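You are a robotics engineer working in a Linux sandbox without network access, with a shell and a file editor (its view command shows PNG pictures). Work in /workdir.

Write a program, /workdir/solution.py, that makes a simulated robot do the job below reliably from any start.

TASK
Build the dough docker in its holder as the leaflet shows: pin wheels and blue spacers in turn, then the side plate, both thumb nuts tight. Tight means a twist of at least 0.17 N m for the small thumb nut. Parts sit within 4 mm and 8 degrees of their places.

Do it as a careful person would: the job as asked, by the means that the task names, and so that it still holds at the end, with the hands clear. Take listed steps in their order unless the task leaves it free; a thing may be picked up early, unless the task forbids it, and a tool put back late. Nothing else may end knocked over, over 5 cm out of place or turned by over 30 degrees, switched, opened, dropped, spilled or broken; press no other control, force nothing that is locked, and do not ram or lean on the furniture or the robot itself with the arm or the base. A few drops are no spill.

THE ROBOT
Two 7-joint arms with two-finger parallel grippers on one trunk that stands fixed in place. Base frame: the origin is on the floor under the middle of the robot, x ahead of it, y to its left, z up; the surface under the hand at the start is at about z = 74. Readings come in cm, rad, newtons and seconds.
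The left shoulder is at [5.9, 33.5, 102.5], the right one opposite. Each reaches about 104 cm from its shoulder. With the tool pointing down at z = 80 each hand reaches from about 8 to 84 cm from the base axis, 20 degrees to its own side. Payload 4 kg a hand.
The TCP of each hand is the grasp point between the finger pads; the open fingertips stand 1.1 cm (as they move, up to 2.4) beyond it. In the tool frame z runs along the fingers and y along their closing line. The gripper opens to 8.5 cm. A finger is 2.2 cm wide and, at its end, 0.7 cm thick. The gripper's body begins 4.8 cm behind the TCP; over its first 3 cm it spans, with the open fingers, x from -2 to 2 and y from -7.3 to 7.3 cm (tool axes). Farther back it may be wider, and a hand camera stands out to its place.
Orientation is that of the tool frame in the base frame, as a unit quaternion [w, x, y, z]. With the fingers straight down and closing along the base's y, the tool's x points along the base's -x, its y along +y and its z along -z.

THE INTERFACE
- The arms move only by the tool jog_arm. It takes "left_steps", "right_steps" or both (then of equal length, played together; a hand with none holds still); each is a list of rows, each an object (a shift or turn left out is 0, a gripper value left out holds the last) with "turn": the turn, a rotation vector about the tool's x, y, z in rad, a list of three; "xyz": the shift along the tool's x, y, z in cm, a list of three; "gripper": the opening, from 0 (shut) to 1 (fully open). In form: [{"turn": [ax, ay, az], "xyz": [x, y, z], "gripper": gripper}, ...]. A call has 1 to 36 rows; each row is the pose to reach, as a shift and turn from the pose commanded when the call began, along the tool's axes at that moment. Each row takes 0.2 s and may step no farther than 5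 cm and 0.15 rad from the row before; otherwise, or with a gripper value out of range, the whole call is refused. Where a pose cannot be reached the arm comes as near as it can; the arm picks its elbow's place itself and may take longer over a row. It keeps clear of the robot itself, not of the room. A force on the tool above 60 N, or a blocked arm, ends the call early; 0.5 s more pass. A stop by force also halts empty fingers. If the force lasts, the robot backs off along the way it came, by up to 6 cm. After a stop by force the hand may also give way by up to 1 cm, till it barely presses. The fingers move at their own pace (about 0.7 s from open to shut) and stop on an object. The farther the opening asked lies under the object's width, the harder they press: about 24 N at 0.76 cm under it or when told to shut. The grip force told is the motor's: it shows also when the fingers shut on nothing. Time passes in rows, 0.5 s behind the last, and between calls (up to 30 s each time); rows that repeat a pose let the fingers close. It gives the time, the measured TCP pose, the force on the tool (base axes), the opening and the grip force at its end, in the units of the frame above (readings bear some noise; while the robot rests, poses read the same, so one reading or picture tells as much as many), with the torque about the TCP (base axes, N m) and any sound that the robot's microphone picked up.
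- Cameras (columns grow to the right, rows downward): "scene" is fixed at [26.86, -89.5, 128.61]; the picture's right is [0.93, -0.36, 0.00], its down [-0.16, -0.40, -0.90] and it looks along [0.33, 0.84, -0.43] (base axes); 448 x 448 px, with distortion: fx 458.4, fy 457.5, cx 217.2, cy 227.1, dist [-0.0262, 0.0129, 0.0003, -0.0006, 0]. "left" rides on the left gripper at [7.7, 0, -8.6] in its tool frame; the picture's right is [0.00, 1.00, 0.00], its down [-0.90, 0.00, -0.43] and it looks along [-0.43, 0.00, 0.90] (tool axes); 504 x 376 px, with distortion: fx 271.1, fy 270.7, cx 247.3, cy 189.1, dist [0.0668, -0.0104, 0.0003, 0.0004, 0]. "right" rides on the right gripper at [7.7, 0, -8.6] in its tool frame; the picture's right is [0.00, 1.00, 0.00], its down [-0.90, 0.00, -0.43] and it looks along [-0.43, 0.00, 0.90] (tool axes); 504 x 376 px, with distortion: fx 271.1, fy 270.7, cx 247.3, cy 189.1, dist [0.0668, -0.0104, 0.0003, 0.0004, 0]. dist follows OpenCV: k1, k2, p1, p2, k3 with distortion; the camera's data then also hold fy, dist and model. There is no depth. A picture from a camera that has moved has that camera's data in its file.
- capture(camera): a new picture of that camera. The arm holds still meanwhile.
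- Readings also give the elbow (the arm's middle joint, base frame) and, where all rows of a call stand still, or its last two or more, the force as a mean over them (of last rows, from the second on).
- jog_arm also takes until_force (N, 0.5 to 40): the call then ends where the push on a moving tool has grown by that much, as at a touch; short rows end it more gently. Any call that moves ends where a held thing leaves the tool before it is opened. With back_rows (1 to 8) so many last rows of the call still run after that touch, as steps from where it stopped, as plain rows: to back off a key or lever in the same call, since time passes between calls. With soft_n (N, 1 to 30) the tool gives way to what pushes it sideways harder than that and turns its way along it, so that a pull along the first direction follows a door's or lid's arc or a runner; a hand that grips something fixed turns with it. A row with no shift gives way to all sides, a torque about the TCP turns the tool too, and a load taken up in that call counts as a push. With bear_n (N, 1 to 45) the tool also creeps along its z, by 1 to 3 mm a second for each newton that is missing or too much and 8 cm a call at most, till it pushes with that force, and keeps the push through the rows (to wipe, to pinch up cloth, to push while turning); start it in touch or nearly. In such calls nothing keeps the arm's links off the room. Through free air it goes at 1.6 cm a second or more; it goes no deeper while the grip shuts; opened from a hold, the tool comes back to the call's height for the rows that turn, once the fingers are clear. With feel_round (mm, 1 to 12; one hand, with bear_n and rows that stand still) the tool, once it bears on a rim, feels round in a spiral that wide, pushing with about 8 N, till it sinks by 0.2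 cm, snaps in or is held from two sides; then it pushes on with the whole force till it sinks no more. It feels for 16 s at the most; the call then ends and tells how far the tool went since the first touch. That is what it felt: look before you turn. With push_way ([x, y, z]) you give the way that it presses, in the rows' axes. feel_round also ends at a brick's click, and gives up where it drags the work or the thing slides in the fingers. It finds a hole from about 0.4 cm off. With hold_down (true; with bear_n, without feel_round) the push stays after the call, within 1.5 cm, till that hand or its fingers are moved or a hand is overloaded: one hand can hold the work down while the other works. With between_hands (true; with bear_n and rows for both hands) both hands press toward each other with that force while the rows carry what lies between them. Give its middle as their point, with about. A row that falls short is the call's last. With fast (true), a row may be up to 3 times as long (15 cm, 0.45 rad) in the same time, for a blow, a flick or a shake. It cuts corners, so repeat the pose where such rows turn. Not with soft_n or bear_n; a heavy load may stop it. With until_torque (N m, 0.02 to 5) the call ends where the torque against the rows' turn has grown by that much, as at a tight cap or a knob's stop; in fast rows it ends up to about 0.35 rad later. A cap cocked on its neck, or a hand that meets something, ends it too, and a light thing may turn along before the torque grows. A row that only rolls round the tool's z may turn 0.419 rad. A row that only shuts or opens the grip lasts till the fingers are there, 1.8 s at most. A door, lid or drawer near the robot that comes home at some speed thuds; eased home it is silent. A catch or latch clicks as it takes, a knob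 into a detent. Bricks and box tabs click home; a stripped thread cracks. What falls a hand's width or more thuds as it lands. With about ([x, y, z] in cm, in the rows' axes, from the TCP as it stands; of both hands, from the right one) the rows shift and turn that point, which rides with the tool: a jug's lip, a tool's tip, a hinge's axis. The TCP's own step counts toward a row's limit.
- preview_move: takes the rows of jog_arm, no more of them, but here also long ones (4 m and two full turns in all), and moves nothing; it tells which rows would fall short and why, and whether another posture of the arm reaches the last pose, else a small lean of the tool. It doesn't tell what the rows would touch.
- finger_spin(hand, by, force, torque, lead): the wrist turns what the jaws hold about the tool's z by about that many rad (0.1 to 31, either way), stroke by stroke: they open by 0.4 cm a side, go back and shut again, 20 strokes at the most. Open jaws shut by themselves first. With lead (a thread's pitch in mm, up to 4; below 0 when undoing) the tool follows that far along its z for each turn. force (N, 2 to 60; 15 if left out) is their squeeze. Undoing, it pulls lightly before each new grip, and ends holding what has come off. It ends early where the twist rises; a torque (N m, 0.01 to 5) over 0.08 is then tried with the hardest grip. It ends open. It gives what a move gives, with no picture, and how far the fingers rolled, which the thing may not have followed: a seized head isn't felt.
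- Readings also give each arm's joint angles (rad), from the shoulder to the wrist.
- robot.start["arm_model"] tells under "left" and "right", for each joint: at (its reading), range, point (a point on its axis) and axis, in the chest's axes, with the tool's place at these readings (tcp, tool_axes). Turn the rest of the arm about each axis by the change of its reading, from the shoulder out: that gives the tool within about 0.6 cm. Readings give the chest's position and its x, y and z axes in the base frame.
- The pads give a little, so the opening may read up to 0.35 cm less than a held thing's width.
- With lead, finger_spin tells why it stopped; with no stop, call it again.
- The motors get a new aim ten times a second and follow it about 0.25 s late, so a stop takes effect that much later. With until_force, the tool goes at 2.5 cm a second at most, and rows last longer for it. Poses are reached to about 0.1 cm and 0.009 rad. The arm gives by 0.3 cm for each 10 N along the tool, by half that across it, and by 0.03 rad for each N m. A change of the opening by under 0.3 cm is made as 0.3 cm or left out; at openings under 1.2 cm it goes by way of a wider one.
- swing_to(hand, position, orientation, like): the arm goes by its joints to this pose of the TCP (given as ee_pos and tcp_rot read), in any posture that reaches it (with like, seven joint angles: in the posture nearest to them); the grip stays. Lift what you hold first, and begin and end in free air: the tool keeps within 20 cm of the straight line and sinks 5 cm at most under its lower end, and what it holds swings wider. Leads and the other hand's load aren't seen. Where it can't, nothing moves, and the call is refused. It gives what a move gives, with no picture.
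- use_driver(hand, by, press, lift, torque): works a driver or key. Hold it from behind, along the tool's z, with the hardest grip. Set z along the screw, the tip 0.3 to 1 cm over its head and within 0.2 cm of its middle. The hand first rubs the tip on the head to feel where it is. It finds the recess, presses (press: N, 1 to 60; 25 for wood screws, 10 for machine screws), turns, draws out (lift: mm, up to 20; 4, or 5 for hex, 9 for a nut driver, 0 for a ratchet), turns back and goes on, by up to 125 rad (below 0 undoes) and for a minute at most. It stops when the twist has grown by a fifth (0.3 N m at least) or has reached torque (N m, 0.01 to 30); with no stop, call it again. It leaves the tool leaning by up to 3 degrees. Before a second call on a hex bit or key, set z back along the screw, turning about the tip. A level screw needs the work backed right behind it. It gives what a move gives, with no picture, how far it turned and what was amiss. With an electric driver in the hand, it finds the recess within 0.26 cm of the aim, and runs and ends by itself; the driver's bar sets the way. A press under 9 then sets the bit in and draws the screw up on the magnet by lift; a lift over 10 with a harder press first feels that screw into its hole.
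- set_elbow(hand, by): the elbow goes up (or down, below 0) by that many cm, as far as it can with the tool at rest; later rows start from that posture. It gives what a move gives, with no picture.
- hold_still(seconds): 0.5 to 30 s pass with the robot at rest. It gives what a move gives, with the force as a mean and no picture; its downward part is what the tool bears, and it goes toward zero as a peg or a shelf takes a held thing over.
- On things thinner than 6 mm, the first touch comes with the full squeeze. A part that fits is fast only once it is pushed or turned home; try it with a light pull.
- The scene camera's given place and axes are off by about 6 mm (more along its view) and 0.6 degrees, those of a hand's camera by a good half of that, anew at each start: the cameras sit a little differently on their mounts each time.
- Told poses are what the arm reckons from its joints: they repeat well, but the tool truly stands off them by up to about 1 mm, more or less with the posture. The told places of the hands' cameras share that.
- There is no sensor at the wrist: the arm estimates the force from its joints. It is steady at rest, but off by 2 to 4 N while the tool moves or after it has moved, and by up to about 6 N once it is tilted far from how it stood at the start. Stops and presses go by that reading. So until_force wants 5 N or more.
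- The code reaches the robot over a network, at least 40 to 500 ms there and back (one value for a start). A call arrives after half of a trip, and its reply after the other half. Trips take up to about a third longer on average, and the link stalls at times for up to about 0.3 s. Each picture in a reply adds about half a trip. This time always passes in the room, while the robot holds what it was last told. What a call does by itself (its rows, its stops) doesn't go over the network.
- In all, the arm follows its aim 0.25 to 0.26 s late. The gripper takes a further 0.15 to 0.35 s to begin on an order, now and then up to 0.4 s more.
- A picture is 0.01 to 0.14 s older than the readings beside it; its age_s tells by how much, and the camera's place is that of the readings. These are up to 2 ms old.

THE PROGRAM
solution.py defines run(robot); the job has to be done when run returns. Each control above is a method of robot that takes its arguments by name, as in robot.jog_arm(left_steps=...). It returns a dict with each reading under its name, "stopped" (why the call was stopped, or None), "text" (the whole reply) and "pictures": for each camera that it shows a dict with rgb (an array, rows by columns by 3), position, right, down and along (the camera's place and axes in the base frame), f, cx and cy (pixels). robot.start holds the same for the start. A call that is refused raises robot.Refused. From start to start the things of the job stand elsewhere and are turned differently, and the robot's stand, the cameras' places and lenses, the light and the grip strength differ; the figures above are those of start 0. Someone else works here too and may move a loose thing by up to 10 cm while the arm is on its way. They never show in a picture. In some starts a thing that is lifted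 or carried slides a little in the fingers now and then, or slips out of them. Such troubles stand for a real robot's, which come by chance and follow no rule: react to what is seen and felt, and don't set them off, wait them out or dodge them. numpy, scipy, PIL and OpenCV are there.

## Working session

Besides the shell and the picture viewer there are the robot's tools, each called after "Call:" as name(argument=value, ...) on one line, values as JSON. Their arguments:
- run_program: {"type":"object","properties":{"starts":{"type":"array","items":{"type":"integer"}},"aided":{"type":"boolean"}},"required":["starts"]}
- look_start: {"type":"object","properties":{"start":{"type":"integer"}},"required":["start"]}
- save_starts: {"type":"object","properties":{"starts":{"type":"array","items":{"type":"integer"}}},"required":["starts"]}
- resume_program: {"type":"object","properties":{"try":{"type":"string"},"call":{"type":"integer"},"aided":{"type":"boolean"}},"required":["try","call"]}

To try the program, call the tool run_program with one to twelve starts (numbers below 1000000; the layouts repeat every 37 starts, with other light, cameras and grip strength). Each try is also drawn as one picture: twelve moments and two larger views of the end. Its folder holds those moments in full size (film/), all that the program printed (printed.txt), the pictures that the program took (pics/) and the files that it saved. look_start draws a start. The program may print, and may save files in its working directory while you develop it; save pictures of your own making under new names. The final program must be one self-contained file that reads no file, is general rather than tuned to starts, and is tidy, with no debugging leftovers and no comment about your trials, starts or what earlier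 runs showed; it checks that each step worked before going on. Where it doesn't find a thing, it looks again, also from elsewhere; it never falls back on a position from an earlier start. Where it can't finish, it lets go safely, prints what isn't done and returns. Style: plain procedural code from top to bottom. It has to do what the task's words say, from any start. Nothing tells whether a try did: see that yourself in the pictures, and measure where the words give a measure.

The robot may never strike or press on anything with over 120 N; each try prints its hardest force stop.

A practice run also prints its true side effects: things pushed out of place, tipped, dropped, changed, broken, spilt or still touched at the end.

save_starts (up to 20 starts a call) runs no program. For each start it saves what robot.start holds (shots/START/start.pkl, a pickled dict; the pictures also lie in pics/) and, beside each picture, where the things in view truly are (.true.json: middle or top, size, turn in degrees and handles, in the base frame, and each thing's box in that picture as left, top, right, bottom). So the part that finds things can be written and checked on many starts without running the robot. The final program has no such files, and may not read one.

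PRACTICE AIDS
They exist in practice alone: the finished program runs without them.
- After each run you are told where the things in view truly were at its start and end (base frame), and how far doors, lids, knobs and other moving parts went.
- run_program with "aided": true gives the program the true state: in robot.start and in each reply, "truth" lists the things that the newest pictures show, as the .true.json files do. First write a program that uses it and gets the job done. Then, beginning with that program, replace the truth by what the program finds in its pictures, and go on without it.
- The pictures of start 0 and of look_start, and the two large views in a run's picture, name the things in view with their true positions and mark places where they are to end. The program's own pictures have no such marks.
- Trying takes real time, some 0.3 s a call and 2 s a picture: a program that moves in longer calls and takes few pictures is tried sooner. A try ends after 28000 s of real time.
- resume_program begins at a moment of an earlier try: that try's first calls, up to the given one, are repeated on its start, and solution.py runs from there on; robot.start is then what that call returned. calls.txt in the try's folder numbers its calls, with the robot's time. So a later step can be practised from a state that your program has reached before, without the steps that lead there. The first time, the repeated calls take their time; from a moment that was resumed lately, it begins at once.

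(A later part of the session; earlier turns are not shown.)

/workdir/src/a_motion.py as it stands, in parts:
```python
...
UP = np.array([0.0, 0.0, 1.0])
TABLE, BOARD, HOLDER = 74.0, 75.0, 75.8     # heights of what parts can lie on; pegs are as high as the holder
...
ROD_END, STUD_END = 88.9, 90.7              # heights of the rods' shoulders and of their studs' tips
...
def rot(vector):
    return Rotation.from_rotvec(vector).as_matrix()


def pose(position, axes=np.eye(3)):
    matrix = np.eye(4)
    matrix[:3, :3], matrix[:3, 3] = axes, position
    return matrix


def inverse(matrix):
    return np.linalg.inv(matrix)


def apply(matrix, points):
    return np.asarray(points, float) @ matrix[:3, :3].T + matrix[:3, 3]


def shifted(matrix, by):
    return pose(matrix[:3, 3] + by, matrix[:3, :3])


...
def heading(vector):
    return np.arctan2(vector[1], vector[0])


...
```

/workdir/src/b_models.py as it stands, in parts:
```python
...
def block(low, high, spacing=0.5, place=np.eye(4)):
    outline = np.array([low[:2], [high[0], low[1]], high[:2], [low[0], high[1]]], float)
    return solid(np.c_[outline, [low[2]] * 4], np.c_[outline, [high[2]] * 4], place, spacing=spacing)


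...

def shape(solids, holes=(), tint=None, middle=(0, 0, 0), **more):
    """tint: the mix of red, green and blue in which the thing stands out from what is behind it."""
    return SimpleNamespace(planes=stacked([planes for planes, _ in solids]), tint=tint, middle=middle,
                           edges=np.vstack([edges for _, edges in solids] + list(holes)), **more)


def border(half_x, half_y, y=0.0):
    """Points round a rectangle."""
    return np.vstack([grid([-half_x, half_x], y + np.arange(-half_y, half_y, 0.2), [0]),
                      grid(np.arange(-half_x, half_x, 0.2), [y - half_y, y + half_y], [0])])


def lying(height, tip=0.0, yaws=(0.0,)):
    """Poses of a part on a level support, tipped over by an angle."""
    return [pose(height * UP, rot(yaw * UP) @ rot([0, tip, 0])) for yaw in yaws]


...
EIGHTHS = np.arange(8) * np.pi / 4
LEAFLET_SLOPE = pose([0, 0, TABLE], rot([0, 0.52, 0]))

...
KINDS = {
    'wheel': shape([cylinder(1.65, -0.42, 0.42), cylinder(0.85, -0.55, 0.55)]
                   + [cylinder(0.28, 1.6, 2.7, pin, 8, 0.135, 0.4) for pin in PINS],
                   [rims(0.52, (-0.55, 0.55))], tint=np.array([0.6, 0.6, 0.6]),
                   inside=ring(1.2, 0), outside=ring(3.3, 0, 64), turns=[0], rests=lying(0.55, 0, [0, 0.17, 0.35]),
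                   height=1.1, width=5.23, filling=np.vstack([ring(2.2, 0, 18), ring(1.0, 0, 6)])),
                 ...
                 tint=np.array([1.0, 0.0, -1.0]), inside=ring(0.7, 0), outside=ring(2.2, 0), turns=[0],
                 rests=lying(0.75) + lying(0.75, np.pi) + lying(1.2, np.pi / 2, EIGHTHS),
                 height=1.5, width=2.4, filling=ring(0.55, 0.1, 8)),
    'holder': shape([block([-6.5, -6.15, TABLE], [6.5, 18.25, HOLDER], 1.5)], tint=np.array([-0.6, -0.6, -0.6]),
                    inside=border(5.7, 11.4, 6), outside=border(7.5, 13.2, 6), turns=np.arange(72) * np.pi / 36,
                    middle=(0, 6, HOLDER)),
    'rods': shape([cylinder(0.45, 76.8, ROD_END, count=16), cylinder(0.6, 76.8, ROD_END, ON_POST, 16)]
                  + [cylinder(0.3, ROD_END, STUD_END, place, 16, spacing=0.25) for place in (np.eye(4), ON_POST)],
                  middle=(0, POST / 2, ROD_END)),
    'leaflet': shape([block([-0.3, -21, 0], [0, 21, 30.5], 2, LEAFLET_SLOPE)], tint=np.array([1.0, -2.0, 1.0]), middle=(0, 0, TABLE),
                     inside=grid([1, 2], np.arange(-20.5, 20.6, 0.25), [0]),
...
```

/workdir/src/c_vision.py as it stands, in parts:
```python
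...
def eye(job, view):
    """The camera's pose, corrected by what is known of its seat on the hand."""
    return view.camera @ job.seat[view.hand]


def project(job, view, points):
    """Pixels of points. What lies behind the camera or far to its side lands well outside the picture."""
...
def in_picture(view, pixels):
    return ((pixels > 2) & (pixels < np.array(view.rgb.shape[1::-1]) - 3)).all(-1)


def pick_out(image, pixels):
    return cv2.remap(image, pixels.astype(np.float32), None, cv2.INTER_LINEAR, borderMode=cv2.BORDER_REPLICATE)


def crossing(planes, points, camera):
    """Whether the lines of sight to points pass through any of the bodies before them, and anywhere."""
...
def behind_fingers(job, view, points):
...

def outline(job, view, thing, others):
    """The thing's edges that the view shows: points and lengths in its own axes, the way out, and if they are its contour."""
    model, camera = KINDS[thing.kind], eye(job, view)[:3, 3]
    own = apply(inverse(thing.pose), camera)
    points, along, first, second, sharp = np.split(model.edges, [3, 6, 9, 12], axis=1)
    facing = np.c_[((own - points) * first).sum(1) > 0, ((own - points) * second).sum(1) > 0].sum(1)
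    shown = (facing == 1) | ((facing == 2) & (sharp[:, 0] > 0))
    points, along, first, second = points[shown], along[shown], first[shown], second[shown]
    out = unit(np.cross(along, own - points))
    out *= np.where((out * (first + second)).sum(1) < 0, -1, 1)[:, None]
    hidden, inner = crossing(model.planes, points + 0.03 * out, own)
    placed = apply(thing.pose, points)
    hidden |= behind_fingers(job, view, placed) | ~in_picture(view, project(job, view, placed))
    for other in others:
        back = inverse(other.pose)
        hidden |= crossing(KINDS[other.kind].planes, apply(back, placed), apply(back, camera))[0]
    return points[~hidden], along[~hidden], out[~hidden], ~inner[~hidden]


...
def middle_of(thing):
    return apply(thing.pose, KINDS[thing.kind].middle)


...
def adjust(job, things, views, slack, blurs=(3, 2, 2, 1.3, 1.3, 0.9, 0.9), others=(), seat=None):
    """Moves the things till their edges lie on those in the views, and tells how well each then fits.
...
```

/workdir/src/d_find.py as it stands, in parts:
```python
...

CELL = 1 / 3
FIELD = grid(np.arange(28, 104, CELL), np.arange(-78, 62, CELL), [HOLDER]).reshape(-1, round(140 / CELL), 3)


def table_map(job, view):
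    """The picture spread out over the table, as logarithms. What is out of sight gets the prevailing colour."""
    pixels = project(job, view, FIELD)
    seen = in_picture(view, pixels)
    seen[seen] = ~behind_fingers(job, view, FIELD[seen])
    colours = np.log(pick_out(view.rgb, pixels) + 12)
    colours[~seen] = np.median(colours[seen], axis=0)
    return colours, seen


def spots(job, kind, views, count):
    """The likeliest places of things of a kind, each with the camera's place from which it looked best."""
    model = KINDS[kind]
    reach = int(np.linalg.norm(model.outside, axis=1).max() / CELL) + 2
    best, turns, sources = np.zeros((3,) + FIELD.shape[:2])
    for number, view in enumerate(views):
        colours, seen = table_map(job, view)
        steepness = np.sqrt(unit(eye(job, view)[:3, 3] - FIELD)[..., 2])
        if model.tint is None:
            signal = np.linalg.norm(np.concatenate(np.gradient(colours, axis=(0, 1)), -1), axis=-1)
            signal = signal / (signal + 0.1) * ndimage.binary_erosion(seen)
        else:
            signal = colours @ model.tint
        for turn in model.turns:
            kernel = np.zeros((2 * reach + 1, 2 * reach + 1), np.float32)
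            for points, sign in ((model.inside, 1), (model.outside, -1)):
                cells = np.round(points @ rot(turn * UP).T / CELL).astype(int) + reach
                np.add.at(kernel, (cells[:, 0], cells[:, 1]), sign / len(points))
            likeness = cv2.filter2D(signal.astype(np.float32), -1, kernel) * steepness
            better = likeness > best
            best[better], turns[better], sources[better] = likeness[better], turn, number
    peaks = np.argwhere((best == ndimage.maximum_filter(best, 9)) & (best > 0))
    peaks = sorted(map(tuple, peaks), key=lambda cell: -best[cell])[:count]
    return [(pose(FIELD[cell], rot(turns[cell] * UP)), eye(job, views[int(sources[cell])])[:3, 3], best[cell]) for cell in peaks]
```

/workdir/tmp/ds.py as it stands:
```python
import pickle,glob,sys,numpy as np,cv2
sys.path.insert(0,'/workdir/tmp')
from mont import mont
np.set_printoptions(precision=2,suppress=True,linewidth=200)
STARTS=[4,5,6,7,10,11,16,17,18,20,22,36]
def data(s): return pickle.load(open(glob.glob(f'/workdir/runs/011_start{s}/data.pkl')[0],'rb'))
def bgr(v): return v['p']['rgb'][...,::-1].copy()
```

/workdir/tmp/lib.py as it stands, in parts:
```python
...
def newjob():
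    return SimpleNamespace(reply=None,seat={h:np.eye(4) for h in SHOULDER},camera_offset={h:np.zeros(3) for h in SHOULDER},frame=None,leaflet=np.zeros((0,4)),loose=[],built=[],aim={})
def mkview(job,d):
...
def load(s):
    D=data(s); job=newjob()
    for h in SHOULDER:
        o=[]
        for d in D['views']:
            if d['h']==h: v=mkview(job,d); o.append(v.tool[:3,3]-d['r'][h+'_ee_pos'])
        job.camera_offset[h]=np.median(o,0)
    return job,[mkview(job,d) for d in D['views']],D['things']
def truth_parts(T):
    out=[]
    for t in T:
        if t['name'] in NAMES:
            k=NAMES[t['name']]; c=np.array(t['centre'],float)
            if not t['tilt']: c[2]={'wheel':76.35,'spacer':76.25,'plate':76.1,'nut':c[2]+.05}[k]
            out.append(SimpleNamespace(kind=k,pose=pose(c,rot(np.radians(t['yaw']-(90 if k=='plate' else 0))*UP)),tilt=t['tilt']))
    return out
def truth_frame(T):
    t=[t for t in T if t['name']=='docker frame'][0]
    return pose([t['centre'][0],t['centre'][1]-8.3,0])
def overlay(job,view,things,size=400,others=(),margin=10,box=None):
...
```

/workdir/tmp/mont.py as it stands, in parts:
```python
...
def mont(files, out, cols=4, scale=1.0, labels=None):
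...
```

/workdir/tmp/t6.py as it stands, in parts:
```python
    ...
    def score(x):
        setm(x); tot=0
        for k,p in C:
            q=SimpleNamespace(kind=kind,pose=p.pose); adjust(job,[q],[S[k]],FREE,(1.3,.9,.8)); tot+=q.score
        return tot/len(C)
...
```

```bash
cd /workdir && python3 - <<'EOF'
s=open('/workdir/src/b_models.py').read()
a=s.index("    'holder': shape("); b=s.index("    'rods': shape(")
s=s[:a]+"""    'holder': shape([block([-6.5, -6.15, TABLE], [6.5, 18.25, HOLDER], 1.5)], tint=np.array([-0.6, -0.6, -0.6]),
                    inside=border(5.7, 11.4), outside=border(7.5, 13.2), turns=np.arange(36) * np.pi / 36,
                    rests=[pose([0, -6, 0]), pose([0, 6, 0], rot(np.pi * UP))], middle=(0, 6, HOLDER)),
    'board': shape([block([-9.5, -14.5, TABLE], [9.5, 14.5, BOARD], 1.5)], tint=np.array([0.2, -1.6, 0.8]),
                   inside=border(8.5, 13.5), outside=border(10.5, 15.5), turns=np.arange(36) * np.pi / 36,
                   middle=(0, 0, BOARD)),
"""+s[b:]
s=s.replace("middle=(0, 0, 0), **more):","middle=(0, 0, 0), rests=(np.eye(4),), **more):").replace("middle=middle,\n","middle=middle, rests=rests,\n").replace("rot([0, 0.52, 0]))","rot([0, 0.5, 0]))")
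s=s.replace("def border(half_x, half_y, y=0.0):","def border(half_x, half_y):").replace("y + np.arange(-half_y, half_y, 0.2)","np.arange(-half_y, half_y, 0.2)").replace("[y - half_y, y + half_y]","[-half_y, half_y]")
open('/workdir/src/b_models.py','w').write(s)
s=open('/workdir/src/d_find.py').read()
s=s.replace(", best[cell]) for cell in peaks]",") for cell in peaks]")
s+='''

def thing_at(kind, place):
    return SimpleNamespace(kind=kind, pose=place, score=0.0, length=0.0, failures=0)


def the_best(things, least, count, apart):
    """The things that fit best, no two of them in one place."""
    kept = []
    for thing in sorted(things, key=lambda thing: -thing.score):
        if thing.score >= least and all(np.linalg.norm(middle_of(thing) - middle_of(other)) > apart for other in kept):
            kept.append(thing)
    return kept[:count]


def find_fixtures(job, kind, views, count):
    """Boards, the leaflet, or the holder. Which way round the holder stands shows by the frame's rods."""
    found = []
    for place, _ in spots(job, kind, views, count + 5):
        for rest in KINDS[kind].rests:
            found.append(thing_at(kind, shifted(place, -HOLDER * UP) @ rest))
            adjust(job, found[-1:], views, np.diag([3, 3, 0, 0, 0, 0.1]), (12, 12, 8, 8, 5, 5, 3, 3, 2, 2))
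            if kind == 'holder':
                rods = thing_at('rods', found[-1].pose)
                adjust(job, [rods], views, LEVEL / 4)
                found[-1].score = (found[-1].score + rods.score) / 2
    return the_best(found, 0.3, count, 10)


def hiders(job):
    return [job.leaflet] + job.built[-3:] if job.leaflet else job.built[-3:]


def identify(job, kind, place, camera, views):
    """Tries a part in all ways that it can lie, on all supports, along the line of sight through a place."""
    spot = place[None, :3, 3]
    views = [view for view in views if in_picture(view, project(job, view, spot))[0] and not behind_fingers(job, view, spot)[0]]
    views = sorted(views, key=lambda view: np.linalg.norm(view.camera[:3, 3] - spot))[:3]
    tried = []
    for support in (TABLE, BOARD, HOLDER):
        for rest in KINDS[kind].rests:
            middle = camera + (spot[0] - camera) * (support + rest[2, 3] - camera[2]) / (spot[0, 2] - camera[2])
            tried.append(thing_at(kind, pose(middle, place[:3, :3] @ rest[:3, :3])))
            adjust(job, tried[-1:], views, LEVEL if abs(rest[2, 2]) > 0.5 else LEANING, (5, 4, 3, 2, 1.3, 1), hiders(job))
    part = max(tried, key=lambda part: part.score)
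    leaning = thing_at(kind, part.pose)
    adjust(job, [leaning], views, LEANING, (3, 3, 2, 2, 1.3, 1), hiders(job))
    part.tried = tried
    return leaning if leaning.score > 1.15 * part.score else part
'''
s=s.replace("CELL = 1 / 3\n","LEVEL = np.diag([0.6, 0.6, 0.02, 0, 0, 0.15])          # slack of a thing that lies level at a known height\nLEANING = np.diag([0.6, 0.6, 0.3, 0.3, 0.3, 0.3])\nCELL = 1 / 3\n")
open('/workdir/src/d_find.py','w').write(s)
s=open('/workdir/tmp/lib.py').read()
s=s.replace("leaflet=np.zeros((0,4))","leaflet=None")
open('/workdir/tmp/lib.py','w').write(s)
EOF
cd tmp && cat > t13.py <<'EOF'
from lib import *
np.set_printoptions(precision=2,suppress=True,linewidth=220)
for s in [int(a) for a in sys.argv[1:]]:
    job,V,T=load(s); P=truth_parts(T); F=truth_frame(T); t0=time.time()
    ref=pickle.load(open(f'seat{s}.pkl','rb'))
    for h,kind,idx,close in (('right','spacer',[0,1,2,3],[4,6]),('left','wheel',[15,16,17],[18,20])):
        W=[V[i] for i in idx]
        parts=[thing_at(kind,shifted(p,KINDS[kind].height/2*UP)) for p,_ in spots(job,kind,W,6)]
        adjust(job,parts,W+[V[i] for i in close],LEVEL*1.5,(10,8,8,6,6,4,4,3,2,2,1.3,1.3,.9,.9),seat=h)
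        d=inverse(ref[h])@job.seat[h]
        print(s,h,np.array([p.score for p in parts]),d[:3,3],np.degrees(Rotation.from_matrix(d[:3,:3]).as_rotvec()))
    W=[V[i] for i in (0,1,2,3,4,6,15,16,17,18,20)]
    H=find_fixtures(job,'holder',W,1)[0]; job.leaflet=find_fixtures(job,'leaflet',W,1)[0]; B=find_fixtures(job,'board',W,2)
    tb=np.array([t['centre'][:2] for t in T if t['name']=='parts board'])
    print('  holder',H.pose[:2,3]-F[:2,3],round(H.score,2),'leaflet',round(job.leaflet.score,2),'boards',[(np.linalg.norm(tb-b.pose[:2,3],axis=1).min().round(2).item(),b.score.round(2).item()) for b in B],round(time.time()-t0))
    for kind,n in (('wheel',9),('spacer',9),('plate',4),('nut',6)):
        tp=[p for p in P if p.kind==kind]
        F_=the_best([identify(job,kind,p,c,W) for p,c in spots(job,kind,W,n)],0.05,n,1.5)
        out=[]
        for f in F_:
            d=[np.linalg.norm(p.pose[:3,3]-f.pose[:3,3]) for p in tp]; j=int(np.argmin(d))
            out.append('%.2f'%f.score+('(e%.2f t%d/%d)'%(d[j],np.degrees(np.arccos(np.clip(f.pose[2,2],-1,1))),tp[j].tilt) if d[j]<2 else 'X'))
        print('  ',kind,' '.join(out),round(time.time()-t0))
EOF
(python3 t13.py 4 5 6 7 10 11 > o1.txt 2>&1 & python3 t13.py 16 17 18 20 22 36 > o2.txt 2>&1; wait); cat o1.txt o2.txt
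```

```text
4 right [0.72 0.73 0.7  0.7  0.71 0.71] [-0.   -0.01 -0.03] [-0.03  0.01 -0.  ]
4 left [0.56 0.16 0.56 0.54 0.55 0.54] [-0.01 -0.04 -0.04] [-0.07  0.01  0.01]
  holder [-0.04 -0.03] 0.64 leaflet 0.77 boards [(0.06, 0.8), (0.07, 0.73)] 9
   wheel 0.61(e0.07 t0/0) 0.60(e0.04 t0/0) 0.57(e0.02 t0/0) 0.57(e0.01 t0/0) 0.56(e0.10 t0/0) 0.55(e0.01 t0/0) 0.14X 0.11X 0.10X 12
   spacer 0.78(e0.04 t0/0) 0.76(e0.03 t0/0) 0.74(e0.04 t0/0) 0.74(e0.07 t0/0) 0.73(e0.07 t0/0) 0.73(e0.11 t0/0) 0.22X 0.22X 0.19X 14
   plate 0.83(e0.04 t0/0) 0.33X 0.15X 0.14X 16
   nut 0.69(e0.06 t0/0) 0.69(e0.05 t0/0) 0.24X 0.22X 0.21X 0.14X 18
5 right [0.7  0.69 0.67 0.69 0.68 0.69] [ 0.01 -0.    0.02] [ 0.01 -0.01 -0.03]
5 left [0.63 0.63 0.63 0.64 0.63 0.64] [-0.   -0.02  0.  ] [-0.03  0.01 -0.  ]
  holder [-0.02 -0.04] 0.66 leaflet 0.61 boards [(0.06, 0.71), (0.08, 0.7)] 8
   wheel 0.67(e0.06 t0/0) 0.66(e0.03 t0/0) 0.65(e0.06 t0/0) 0.64(e0.12 t0/0) 0.62(e0.10 t0/0) 0.62(e0.02 t0/0) 0.16X 0.09X 0.09X 11
   spacer 0.76(e0.04 t0/0) 0.73(e0.05 t0/0) 0.73(e0.04 t0/0) 0.71(e0.05 t0/0) 0.70(e0.08 t0/0) 0.70(e0.07 t0/0) 0.19X 0.19X 0.16X 13
   plate 0.68(e0.05 t0/0) 0.37X 0.16X 0.13X 14
   nut 0.67(e0.06 t0/0) 0.57(e0.07 t0/0) 0.21X 0.14X 0.13X 0.12X 16
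6 right [0.72 0.7  0.72 0.71 0.71 0.71] [-0.02 -0.01 -0.01] [-0.03  0.03  0.02]
6 left [0.62 0.61 0.6  0.59 0.59 0.61] [ 0.   -0.05 -0.01] [-0.07  0.   -0.  ]
  holder [ 0.04 -0.09] 0.66 leaflet 0.73 boards [(0.17, 0.7), (0.05, 0.69)] 9
   wheel 0.64(e0.05 t0/0) 0.64(e0.03 t0/0) 0.63(e0.03 t0/0) 0.62(e0.05 t0/0) 0.59(e0.04 t0/0) 0.58(e0.07 t0/0) 0.15X 0.10X 0.08X 11
   spacer 0.78(e0.06 t0/0) 0.77(e0.07 t0/0) 0.76(e0.08 t0/0) 0.75(e0.06 t0/0) 0.74(e0.05 t0/0) 0.72(e0.08 t0/0) 0.25X 0.22X 0.12X 13
   plate 0.64(e0.04 t0/0) 0.27X 0.12X 15
   nut 0.67(e0.07 t0/0) 0.66(e0.06 t0/0) 0.26X 0.25X 0.11X 16
7 right [0.69 0.7  0.69 0.7  0.71 0.71] [-0.03  0.    0.05] [0.02 0.03 0.03]
7 left [0.64 0.63 0.64 0.63 0.19 0.21] [-0.02 -0.04 -0.01] [-0.05  0.03  0.02]
  holder [ 0.05 -0.04] 0.66 leaflet 0.69 boards [(0.03, 0.81), (0.04, 0.75)] 8
   wheel 0.67(e0.07 t0/0) 0.66(e0.01 t0/0) 0.66(e0.06 t0/0) 0.64(e0.08 t0/0) 0.62(e0.11 t0/0) 0.57(e0.08 t0/0) 0.15X 0.12X 0.11X 11
   spacer 0.76(e0.04 t0/0) 0.76(e0.01 t0/0) 0.76(e0.09 t0/0) 0.75(e0.07 t0/0) 0.75(e0.06 t0/0) 0.73(e0.04 t0/0) 0.23X 0.16X 0.14X 13
   plate 0.73(e0.08 t0/0) 0.37X 0.33X 0.14X 14
   nut 0.67(e0.03 t0/0) 0.65(e0.05 t0/0) 0.15X 0.07X 16
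10 right [0.64 0.61 0.67 0.63 0.64 0.63] [0.02 0.02 0.06] [ 0.07 -0.04  0.07]
10 left [0.65 0.64 0.65 0.67 0.65 0.65] [ 0.03 -0.02  0.  ] [-0.03 -0.03 -0.04]
Traceback (most recent call last):
  File "/workdir/tmp/t13.py", line 13, in <module>
    H=find_fixtures(job,'holder',W,1)[0]; job.leaflet=find_fixtures(job,'leaflet',W,1)[0]; B=find_fixtures(job,'board',W,2)
                                                      ~~~~~~~~~~~~~~~~~~~~~~~~~~~~~~~~^^^
IndexError: list index out of range
16 right [0.69 0.69 0.68 0.71 0.68 0.68] [-0.03  0.03  0.14] [ 0.1   0.08 -0.08]
16 left [0.66 0.66 0.64 0.65 0.65 0.65] [-0.01 -0.08 -0.02] [-0.12  0.02  0.01]
Traceback (most recent call last):
  File "/workdir/tmp/t13.py", line 13, in <module>
    H=find_fixtures(job,'holder',W,1)[0]; job.leaflet=find_fixtures(job,'leaflet',W,1)[0]; B=find_fixtures(job,'board',W,2)
                                                      ~~~~~~~~~~~~~~~~~~~~~~~~~~~~~~~~^^^
IndexError: list index out of range
```

```bash
cd /workdir/tmp && sed -i "s/job.leaflet=find_fixtures(job,'leaflet',W,1)/job.leaflet=find_fixtures(job,'leaflet',W+[V[13],V[22]],1)/" t13.py && (python3 t13.py 10 11 16 17 > o1.txt 2>&1 & python3 t13.py 18 20 22 36 > o2.txt 2>&1; wait); cat o1.txt o2.txt | cut -c1-190
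```

```text
10 right [0.64 0.61 0.67 0.63 0.64 0.63] [0.02 0.02 0.06] [ 0.07 -0.04  0.07]
10 left [0.65 0.64 0.65 0.67 0.65 0.65] [ 0.03 -0.02  0.  ] [-0.03 -0.03 -0.04]
  holder [0.01 0.02] 0.63 leaflet 0.72 boards [(0.11, 0.83), (0.05, 0.74)] 9
   wheel 0.69(e0.11 t0/0) 0.68(e0.12 t0/0) 0.67(e0.14 t0/0) 0.66(e0.10 t0/0) 0.66(e0.05 t0/0) 0.59(e0.06 t0/0) 0.12X 0.11X 0.09X 12
   spacer 0.75(e0.04 t0/0) 0.73(e0.05 t0/0) 0.71(e0.09 t0/0) 0.70(e0.08 t0/0) 0.70(e0.05 t0/0) 0.67(e0.03 t0/0) 0.24X 0.23X 0.07X 14
   plate 0.68(e0.05 t0/0) 0.16X 0.15X 0.12X 16
   nut 0.59(e0.09 t0/0) 0.58(e0.02 t0/0) 0.29X 0.26X 0.20X 18
11 right [0.71 0.71 0.72 0.72 0.22 0.69] [ 0.   -0.03  0.12] [-0.03 -0.   -0.01]
11 left [0.6  0.61 0.61 0.59 0.61 0.6 ] [ 0.06  0.04 -0.02] [ 0.07 -0.08  0.01]
  holder [-0.08 -0.08] 0.67 leaflet 0.67 boards [(0.07, 0.73), (0.06, 0.72)] 9
   wheel 0.64(e0.03 t0/0) 0.63(e0.08 t0/0) 0.62(e0.12 t0/0) 0.61(e0.17 t0/0) 0.59(e0.12 t0/0) 0.53(e0.14 t0/0) 0.17X 0.09X 0.09X 12
   spacer 0.77(e0.09 t0/0) 0.77(e0.23 t0/0) 0.77(e0.09 t0/0) 0.76(e0.12 t0/0) 0.73(e0.11 t0/0) 0.71(e0.08 t0/0) 0.27X 13
   plate 0.73(e0.06 t0/0) 0.39X 0.38X 0.13X 15
   nut 0.69(e0.18 t0/0) 0.44(e0.13 t80/90) 0.43X 0.16X 17
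16 right [0.69 0.69 0.68 0.71 0.68 0.68] [-0.03  0.03  0.14] [ 0.1   0.08 -0.08]
16 left [0.66 0.66 0.64 0.65 0.65 0.65] [-0.01 -0.08 -0.02] [-0.12  0.02  0.01]
  holder [-0.07 -0.09] 0.66 leaflet 0.68 boards [(0.08, 0.78), (0.15, 0.77)] 8
   wheel 0.68(e0.10 t0/0) 0.68(e0.11 t0/0) 0.67(e0.07 t0/0) 0.67(e0.13 t0/0) 0.65(e0.17 t0/0) 0.64(e0.13 t0/0) 0.11X 0.10X 0.10X 11
   spacer 0.77(e0.17 t0/0) 0.77(e0.20 t0/0) 0.76(e0.12 t0/0) 0.76(e0.16 t0/0) 0.75(e0.10 t0/0) 0.74(e0.08 t0/0) 0.34X 0.18X 0.16X 13
   plate 0.77(e0.12 t0/0) 0.15X 0.14X 14
   nut 0.77(e0.12 t0/0) 0.36(e0.37 t88/90) 0.19X 0.17X 0.15X 0.12X 17
17 right [0.72 0.71 0.71 0.7  0.73 0.72] [0.02 0.02 0.07] [ 0.06 -0.04 -0.01]
17 left [0.6  0.62 0.61 0.63 0.2  0.61] [ 0.01 -0.06 -0.  ] [-0.09 -0.01 -0.01]
  holder [-0.02 -0.02] 0.65 leaflet 0.69 boards [(0.12, 0.78), (0.04, 0.78)] 9
   wheel 0.67(e0.09 t0/0) 0.65(e0.09 t0/0) 0.65(e0.04 t0/0) 0.64(e0.04 t0/0) 0.63(e0.09 t0/0) 0.58(e0.04 t0/0) 0.17X 0.12X 0.10X 12
   spacer 0.78(e0.12 t0/0) 0.76(e0.11 t0/0) 0.75(e0.12 t0/0) 0.75(e0.06 t0/0) 0.74(e0.14 t0/0) 0.74(e0.10 t0/0) 0.22X 0.20X 0.18X 14
   plate 0.83(e0.09 t0/0) 0.35X 0.14X 0.13X 16
   nut 0.77(e0.13 t0/0) 0.52(e0.14 t87/90) 0.19X 0.18X 17
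18 right [0.75 0.75 0.76 0.76 0.74 0.74] [-0.   -0.01  0.03] [-0.01  0.01 -0.03]
18 left [0.6  0.59 0.19 0.59 0.6  0.62] [ 0.   -0.06 -0.01] [-0.09 -0.   -0.01]
  holder [-0.04 -0.05] 0.71 leaflet 0.68 boards [(0.02, 0.81), (0.01, 0.77)] 9
   wheel 0.65(e0.03 t0/0) 0.63(e0.02 t0/0) 0.63(e0.03 t0/0) 0.63(e0.05 t0/0) 0.62(e0.05 t0/0) 0.58(e0.03 t0/0) 0.17X 0.15X 0.11X 12
   spacer 0.81(e0.04 t0/0) 0.79(e0.06 t0/0) 0.79(e0.04 t0/0) 0.78(e0.06 t0/0) 0.75(e0.06 t0/0) 0.74(e0.06 t0/0) 0.35X 0.22X 0.15X 14
   plate 0.81(e0.02 t0/0) 0.40X 0.16X 0.14X 16
   nut 0.77(e0.03 t0/0) 0.44X 0.37X 0.35(e0.14 t81/58) 0.19X 0.18X 18
20 right [0.67 0.7  0.67 0.67 0.66 0.68] [-0.01  0.03  0.09] [ 0.08  0.04 -0.02]
20 left [0.59 0.59 0.58 0.58 0.59 0.61] [ 0.   -0.03 -0.02] [-0.05 -0.   -0.02]
  holder [ 0.   -0.04] 0.63 leaflet 0.68 boards [(0.02, 0.72), (0.1, 0.72)] 9
   wheel 0.63(e0.03 t0/0) 0.62(e0.04 t0/0) 0.62(e0.02 t0/0) 0.61(e0.03 t0/0) 0.60(e0.04 t0/0) 0.58(e0.04 t0/0) 0.15X 0.14X 11
   spacer 0.76(e0.11 t0/0) 0.75(e0.08 t0/0) 0.75(e0.14 t0/0) 0.74(e0.10 t0/0) 0.74(e0.14 t0/0) 0.73(e0.14 t0/0) 0.19X 0.18X 0.09X 13
   plate 0.73(e0.05 t0/0) 0.36X 0.33X 0.32X 15
   nut 0.71(e0.06 t0/0) 0.31(e0.45 t0/60) 0.16X 0.15X 17
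22 right [0.71 0.7  0.69 0.69 0.69 0.7 ] [-0.01 -0.01  0.04] [-0.    0.    0.02]
22 left [0.19 0.65 0.65 0.64 0.18 0.65] [-0.01 -0.05 -0.  ] [-0.07  0.    0.01]
  holder [-0.01 -0.04] 0.67 leaflet 0.71 boards [(0.04, 0.8), (0.09, 0.79)] 9
   wheel 0.68(e0.06 t0/0) 0.68(e0.04 t0/0) 0.67(e0.04 t0/0) 0.67(e0.10 t0/0) 0.63(e0.07 t0/0) 0.61(e0.05 t0/0) 0.14X 0.08X 0.07X 12
   spacer 0.77(e0.02 t0/0) 0.76(e0.03 t0/0) 0.75(e0.04 t0/0) 0.75(e0.03 t0/0) 0.74(e0.03 t0/0) 0.74(e0.02 t0/0) 0.17X 0.15X 0.15X 13
   plate 0.80(e0.03 t0/0) 0.13X 0.12X 15
   nut 0.57(e0.06 t0/0) 0.36(e0.54 t14/61) 0.18X 0.13X 17
36 right [0.73 0.72 0.71 0.71 0.74 0.71] [ 0.04 -0.01  0.05] [-0.   -0.06 -0.01]
36 left [0.59 0.61 0.63 0.6  0.62 0.61] [-0.   -0.01  0.  ] [-0.01 -0.   -0.  ]
Traceback (most recent call last):
  File "/workdir/tmp/t13.py", line 13, in <module>
    H=find_fixtures(job,'holder',W,1)[0]; job.leaflet=find_fixtures(job,'leaflet',W+[V[13],V[22]],1)[0]; B=find_fixtures(job,'board',W,2)
      ~~~~~~~~~~~~~~~~~~~~~~~~~~~~~~~^^^
IndexError: list index out of range
```

```bash
cd /workdir && sed -i 's/ndimage.maximum_filter(best, 9)/ndimage.maximum_filter(best, max(reach, 9))/' src/d_find.py && cd tmp && cat > t14.py <<'EOF'
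from lib import *
np.set_printoptions(precision=2,suppress=True,linewidth=220)
ims=[]
for s in (11,16,17,18,20,22,36):
    job,V,T=load(s); P=truth_parts(T); job.seat=pickle.load(open(f'seat{s}.pkl','rb'))
    nuts=[p for p in P if p.kind=='nut']; j=[k for k,p in enumerate(nuts) if p.tilt][0]; p=nuts[j]
    W=[V[8+2*j],V[9+2*j]]
    f=identify(job,'nut',pose(p.pose[:3,3]),W[0].camera[:3,3],W)
    ax=f.pose[:3,2]
    print(s,p.tilt,f.pose[:3,3]-p.pose[:3,3],'tilt',np.degrees(np.arccos(ax[2])).round(),np.degrees(heading(ax)).round(),round(f.score,2))
    ims+=[overlay(job,v,[f],280,margin=8) for v in W]
mont(ims,'a.png',6)
EOF
python3 t14.py
```

```text
11 90 [-0.07  0.16  0.05] tilt 91.0 -107.0 0.54
16 90 [-0.14  0.16 -0.21] tilt 90.0 170.0 0.55
17 90 [-0.15  0.01 -0.06] tilt 93.0 76.0 0.56
18 58 [ 0.18  0.06 -0.35] tilt 0.0 0.0 0.38
20 60 [-0.16  0.15 -0.35] tilt 0.0 0.0 0.36
22 61 [-0.15 -0.05 -0.35] tilt 0.0 0.0 0.35
36 71 [-0.09 -0.02 -0.08] tilt 73.0 -0.0 0.51
```

View /workdir/tmp/a.png

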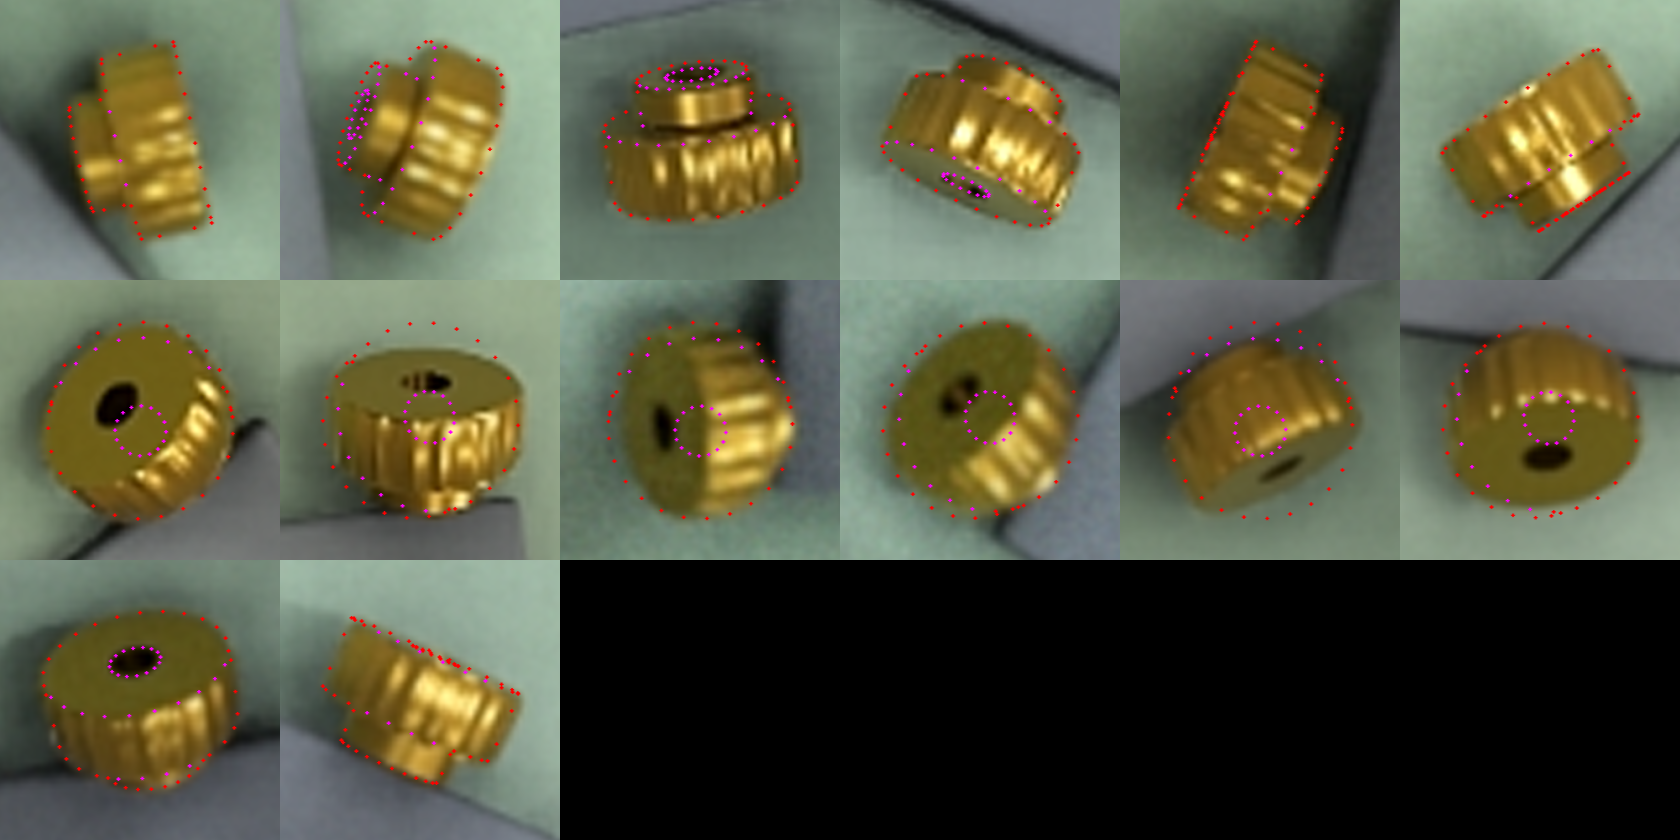

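```bash
cd /workdir && python3 - <<'EOF'
s=open('/workdir/src/b_models.py').read()
s=s.replace("rests=lying(0.75) + lying(0.75, np.pi) + lying(1.2, np.pi / 2, EIGHTHS),","""rests=lying(0.75) + lying(0.75, np.pi) + lying(1.0, 0.55, EIGHTHS[::2])
                 + [rest for tip in (1.05, 1.57, 2.1) for rest in lying(1.2, tip, EIGHTHS)],""")
s=s.replace("    'leaflet': shape(","    'frame': shape([block([-1.9, 5.5, 81], [1.9, 18.6, 85]), block([-2.2, -2.2, HOLDER], [2.2, 7.2, STUD_END])]),\n    'leaflet': shape(")
open('/workdir/src/b_models.py','w').write(s)
s=open('/workdir/src/c_vision.py').read()
a=s.index("    for other in others:"); b=s.index("    return points[~hidden]")
s=s[:a]+s[b:]
s=s.replace("    hidden |= behind_fingers(job, view, placed) | ~in_picture(view, project(job, view, placed))\n","    hidden |= ~in_sight(job, view, placed, others)\n").replace("    placed = apply(thing.pose, points)\n    hidden |= ~in_sight(job, view, placed, others)","    hidden |= ~in_sight(job, view, apply(thing.pose, points), others)")
s=s.replace("def outline(",'''def in_sight(job, view, points, others):
    seen = in_picture(view, project(job, view, points))
    seen[seen] = ~behind_fingers(job, view, points[seen])
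    for other in others:
        back = inverse(other.pose)
        seen[seen] = ~crossing(KINDS[other.kind].planes, apply(back, points[seen]), apply(back, eye(job, view)[:3, 3]))[0]
    return seen


def outline(''')
open('/workdir/src/c_vision.py','w').write(s)
s=open('/workdir/src/d_find.py').read()
s=s.replace('''    pixels = project(job, view, FIELD)
    seen = in_picture(view, pixels)
    seen[seen] = ~behind_fingers(job, view, FIELD[seen])
    colours = np.log(pick_out(view.rgb, pixels) + 12)
''','''    seen = in_sight(job, view, FIELD, others)
    colours = np.log(pick_out(view.rgb, project(job, view, FIELD)) + 12)
''').replace("def table_map(job, view):","def table_map(job, view, others):").replace("table_map(job, view)\n","table_map(job, view, others)\n").replace("def spots(job, kind, views, count):","def spots(job, kind, views, count, others=()):")
a=s.index("def hiders")
s=s[:a]+'''def screens(job):
    """The tall things, behind which no loose part is looked for."""
    return [thing_at('frame', job.frame), job.leaflet]


def identify(job, kind, place, camera, views):
    """Tries a part in all ways that it can lie, on all supports, along the line of sight through a place."""
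    spot, others, tried = place[:3, 3], screens(job), []
    views = sorted((view for view in views if in_sight(job, view, spot[None], others)[0]),
                   key=lambda view: np.linalg.norm(view.camera[:3, 3] - spot))[:3]
    for rest in KINDS[kind].rests:
        level = abs(rest[2, 2]) > 0.99
        for support in (TABLE, BOARD, HOLDER) if level else (TABLE + 0.5,):
            middle = camera + (spot - camera) * (support + rest[2, 3] - camera[2]) / (spot[2] - camera[2])
            tried.append(thing_at(kind, pose(middle, place[:3, :3] @ rest[:3, :3])))
            adjust(job, tried[-1:], views, LEVEL if level else LEANING, (6, 4, 3, 2, 2, 1.3, 1), others)
    part = max(tried, key=lambda part: part.score)
    leaning = thing_at(kind, part.pose)
    adjust(job, [leaning], views, LEANING, (3, 3, 2, 2, 1.3, 1.3, 1, 1), others)
    return part if abs(part.pose[2, 2]) > 0.9999 and leaning.score < 1.15 * part.score else leaning


def find_parts(job, kind, views, count):
    found = [identify(job, kind, place, camera, views) for place, camera in spots(job, kind, views, count + 3, screens(job))]
    return the_best(found, 0.27, count, 1.5)
'''
s=s.replace("LEANING = np.diag([0.6, 0.6, 0.3, 0.3, 0.3, 0.3])","LEANING = np.diag([0.8, 0.8, 0.8, 0.4, 0.4, 0.4])")
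open('/workdir/src/d_find.py','w').write(s)
s=open('/workdir/tmp/t13.py').read()
s=s.replace("    tb=np","    job.frame=H.pose\n    tb=np").replace("spots(job,kind,W,n)]","spots(job,kind,W,n,screens(job))]").replace("(('wheel',9),('spacer',9),('plate',4),('nut',6))","(('spacer',9),('plate',4),('nut',5))").replace("        print(s,h,np","        if 0: print(s,h,np").replace("print('  holder'","print(s,'holder'")
open('/workdir/tmp/t13.py','w').write(s)
s=open('/workdir/tmp/t14.py').read()
s=s.replace("    W=[","    job.frame=truth_frame(T); job.leaflet=thing_at('leaflet',pose([110,0,0]))\n    W=[")
open('/workdir/tmp/t14.py','w').write(s)
EOF
cd tmp; python3 t14.py; (python3 t13.py 4 6 11 16 17 > o1.txt 2>&1 & python3 t13.py 5 18 20 22 36 > o2.txt 2>&1; wait); cat o1.txt o2.txt | cut -c1-190 | sed 's/([e0-9. ]*t0\/0)//g'
```

```text
11 90 [-0.06  0.17  0.06] tilt 91.0 -107.0 0.51
16 90 [0.01 0.16 0.11] tilt 49.0 160.0 0.34
17 90 [-0.15  0.01 -0.09] tilt 93.0 75.0 0.56
18 58 [-0.01  0.    0.05] tilt 59.0 19.0 0.63
20 60 [-0.14 -0.04 -0.05] tilt 61.0 90.0 0.64
22 61 [-0.01  0.02  0.18] tilt 62.0 -174.0 0.57
36 71 [-0.11 -0.02 -0.11] tilt 73.0 -1.0 0.57
4 holder [-0.04 -0.03] 0.64 leaflet 0.78 boards [(0.06, 0.8), (0.07, 0.73)] 9
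   spacer 0.78 0.76 0.74 0.74 0.73 0.73 0.23X 0.22X 0.19X 12
   plate 0.83 0.20X 0.14X 0.14X 14
   nut 0.69 0.69 0.42X 0.26X 0.25X 17
6 holder [ 0.04 -0.09] 0.66 leaflet 0.72 boards [(0.17, 0.7), (0.05, 0.69)] 9
   spacer 0.78 0.77 0.76 0.75 0.74 0.72 0.21X 0.10X 12
   plate 0.64 0.31X 0.28X 0.13X 14
   nut 0.67 0.66 0.34X 0.16X 0.13X 18
11 holder [-0.08 -0.08] 0.67 leaflet 0.67 boards [(0.07, 0.73), (0.06, 0.72)] 9
   spacer 0.77 0.77 0.77 0.76 0.73 0.71 0.23X 0.19X 0.09X 11
   plate 0.73 0.39X 0.38X 0.14X 14
   nut 0.69 0.44(e0.13 t80/90) 0.06X 0.06X 0.05X 18
16 holder [-0.07 -0.09] 0.66 leaflet 0.68 boards [(0.08, 0.78), (0.15, 0.77)] 10
   spacer 0.77 0.77 0.76 0.76 0.75 0.74 0.29X 0.15X 0.15X 12
   plate 0.77 0.14X 0.13X 14
   nut 0.77 0.45X 0.39X 0.35(e0.84 t84/90) 0.28X 17
17 holder [-0.02 -0.02] 0.65 leaflet 0.69 boards [(0.12, 0.78), (0.04, 0.78)] 10
   spacer 0.78 0.76 0.75 0.75 0.74 0.74 0.20X 0.17X 0.15X 12
   plate 0.83 0.35X 0.14X 0.14X 14
   nut 0.77 0.50(e0.14 t88/90) 0.32X 0.32X 0.24X 18
5 holder [-0.02 -0.04] 0.66 leaflet 0.58 boards [(0.06, 0.71), (0.08, 0.7)] 9
   spacer 0.76 0.73 0.73 0.71 0.70 0.70 0.24X 0.19X 0.13X 11
   plate 0.68 0.40X 0.37X 0.19X 14
   nut 0.67 0.56 0.37X 0.32X 0.29X 17
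18 holder [-0.04 -0.05] 0.71 leaflet 0.68 boards [(0.02, 0.81), (0.01, 0.77)] 10
   spacer 0.81 0.79 0.79 0.78 0.75 0.74 0.24X 0.18X 0.15X 12
   plate 0.81 0.46X 0.16X 0.14X 15
   nut 0.78(e0.05 t1/0) 0.52(e0.07 t58/58) 0.09X 0.07X 0.05X 19
20 holder [ 0.   -0.04] 0.63 leaflet 0.68 boards [(0.02, 0.72), (0.1, 0.72)] 10
   spacer 0.76 0.75 0.75 0.74 0.74 0.73 0.17X 0.11X 0.09X 12
   plate 0.73 0.39X 0.37X 0.32X 14
   nut 0.71 0.54(e0.14 t60/60) 0.18X 0.08X 0.07X 18
22 holder [-0.01 -0.04] 0.67 leaflet 0.71 boards [(0.04, 0.8), (0.09, 0.79)] 10
   spacer 0.77 0.76 0.75 0.75 0.74 0.74 0.21X 0.18X 0.16X 12
   plate 0.80 0.39X 0.28X 0.13X 15
   nut 0.59(e0.39 t32/0) 0.47(e0.19 t56/61) 0.08X 0.06X 0.06X 19
36 holder [-0.05  0.02] 0.61 leaflet 0.66 boards [(0.04, 0.74), (0.1, 0.7)] 10
   spacer 0.79 0.78 0.77 0.75 0.75 0.73 0.29X 0.25X 0.13X 12
   plate 0.80 0.32X 0.16X 0.12X 15
   nut 0.72(e0.14 t10/0) 0.42X 0.39(e0.19 t76/71) 0.36X 0.24X 19
```

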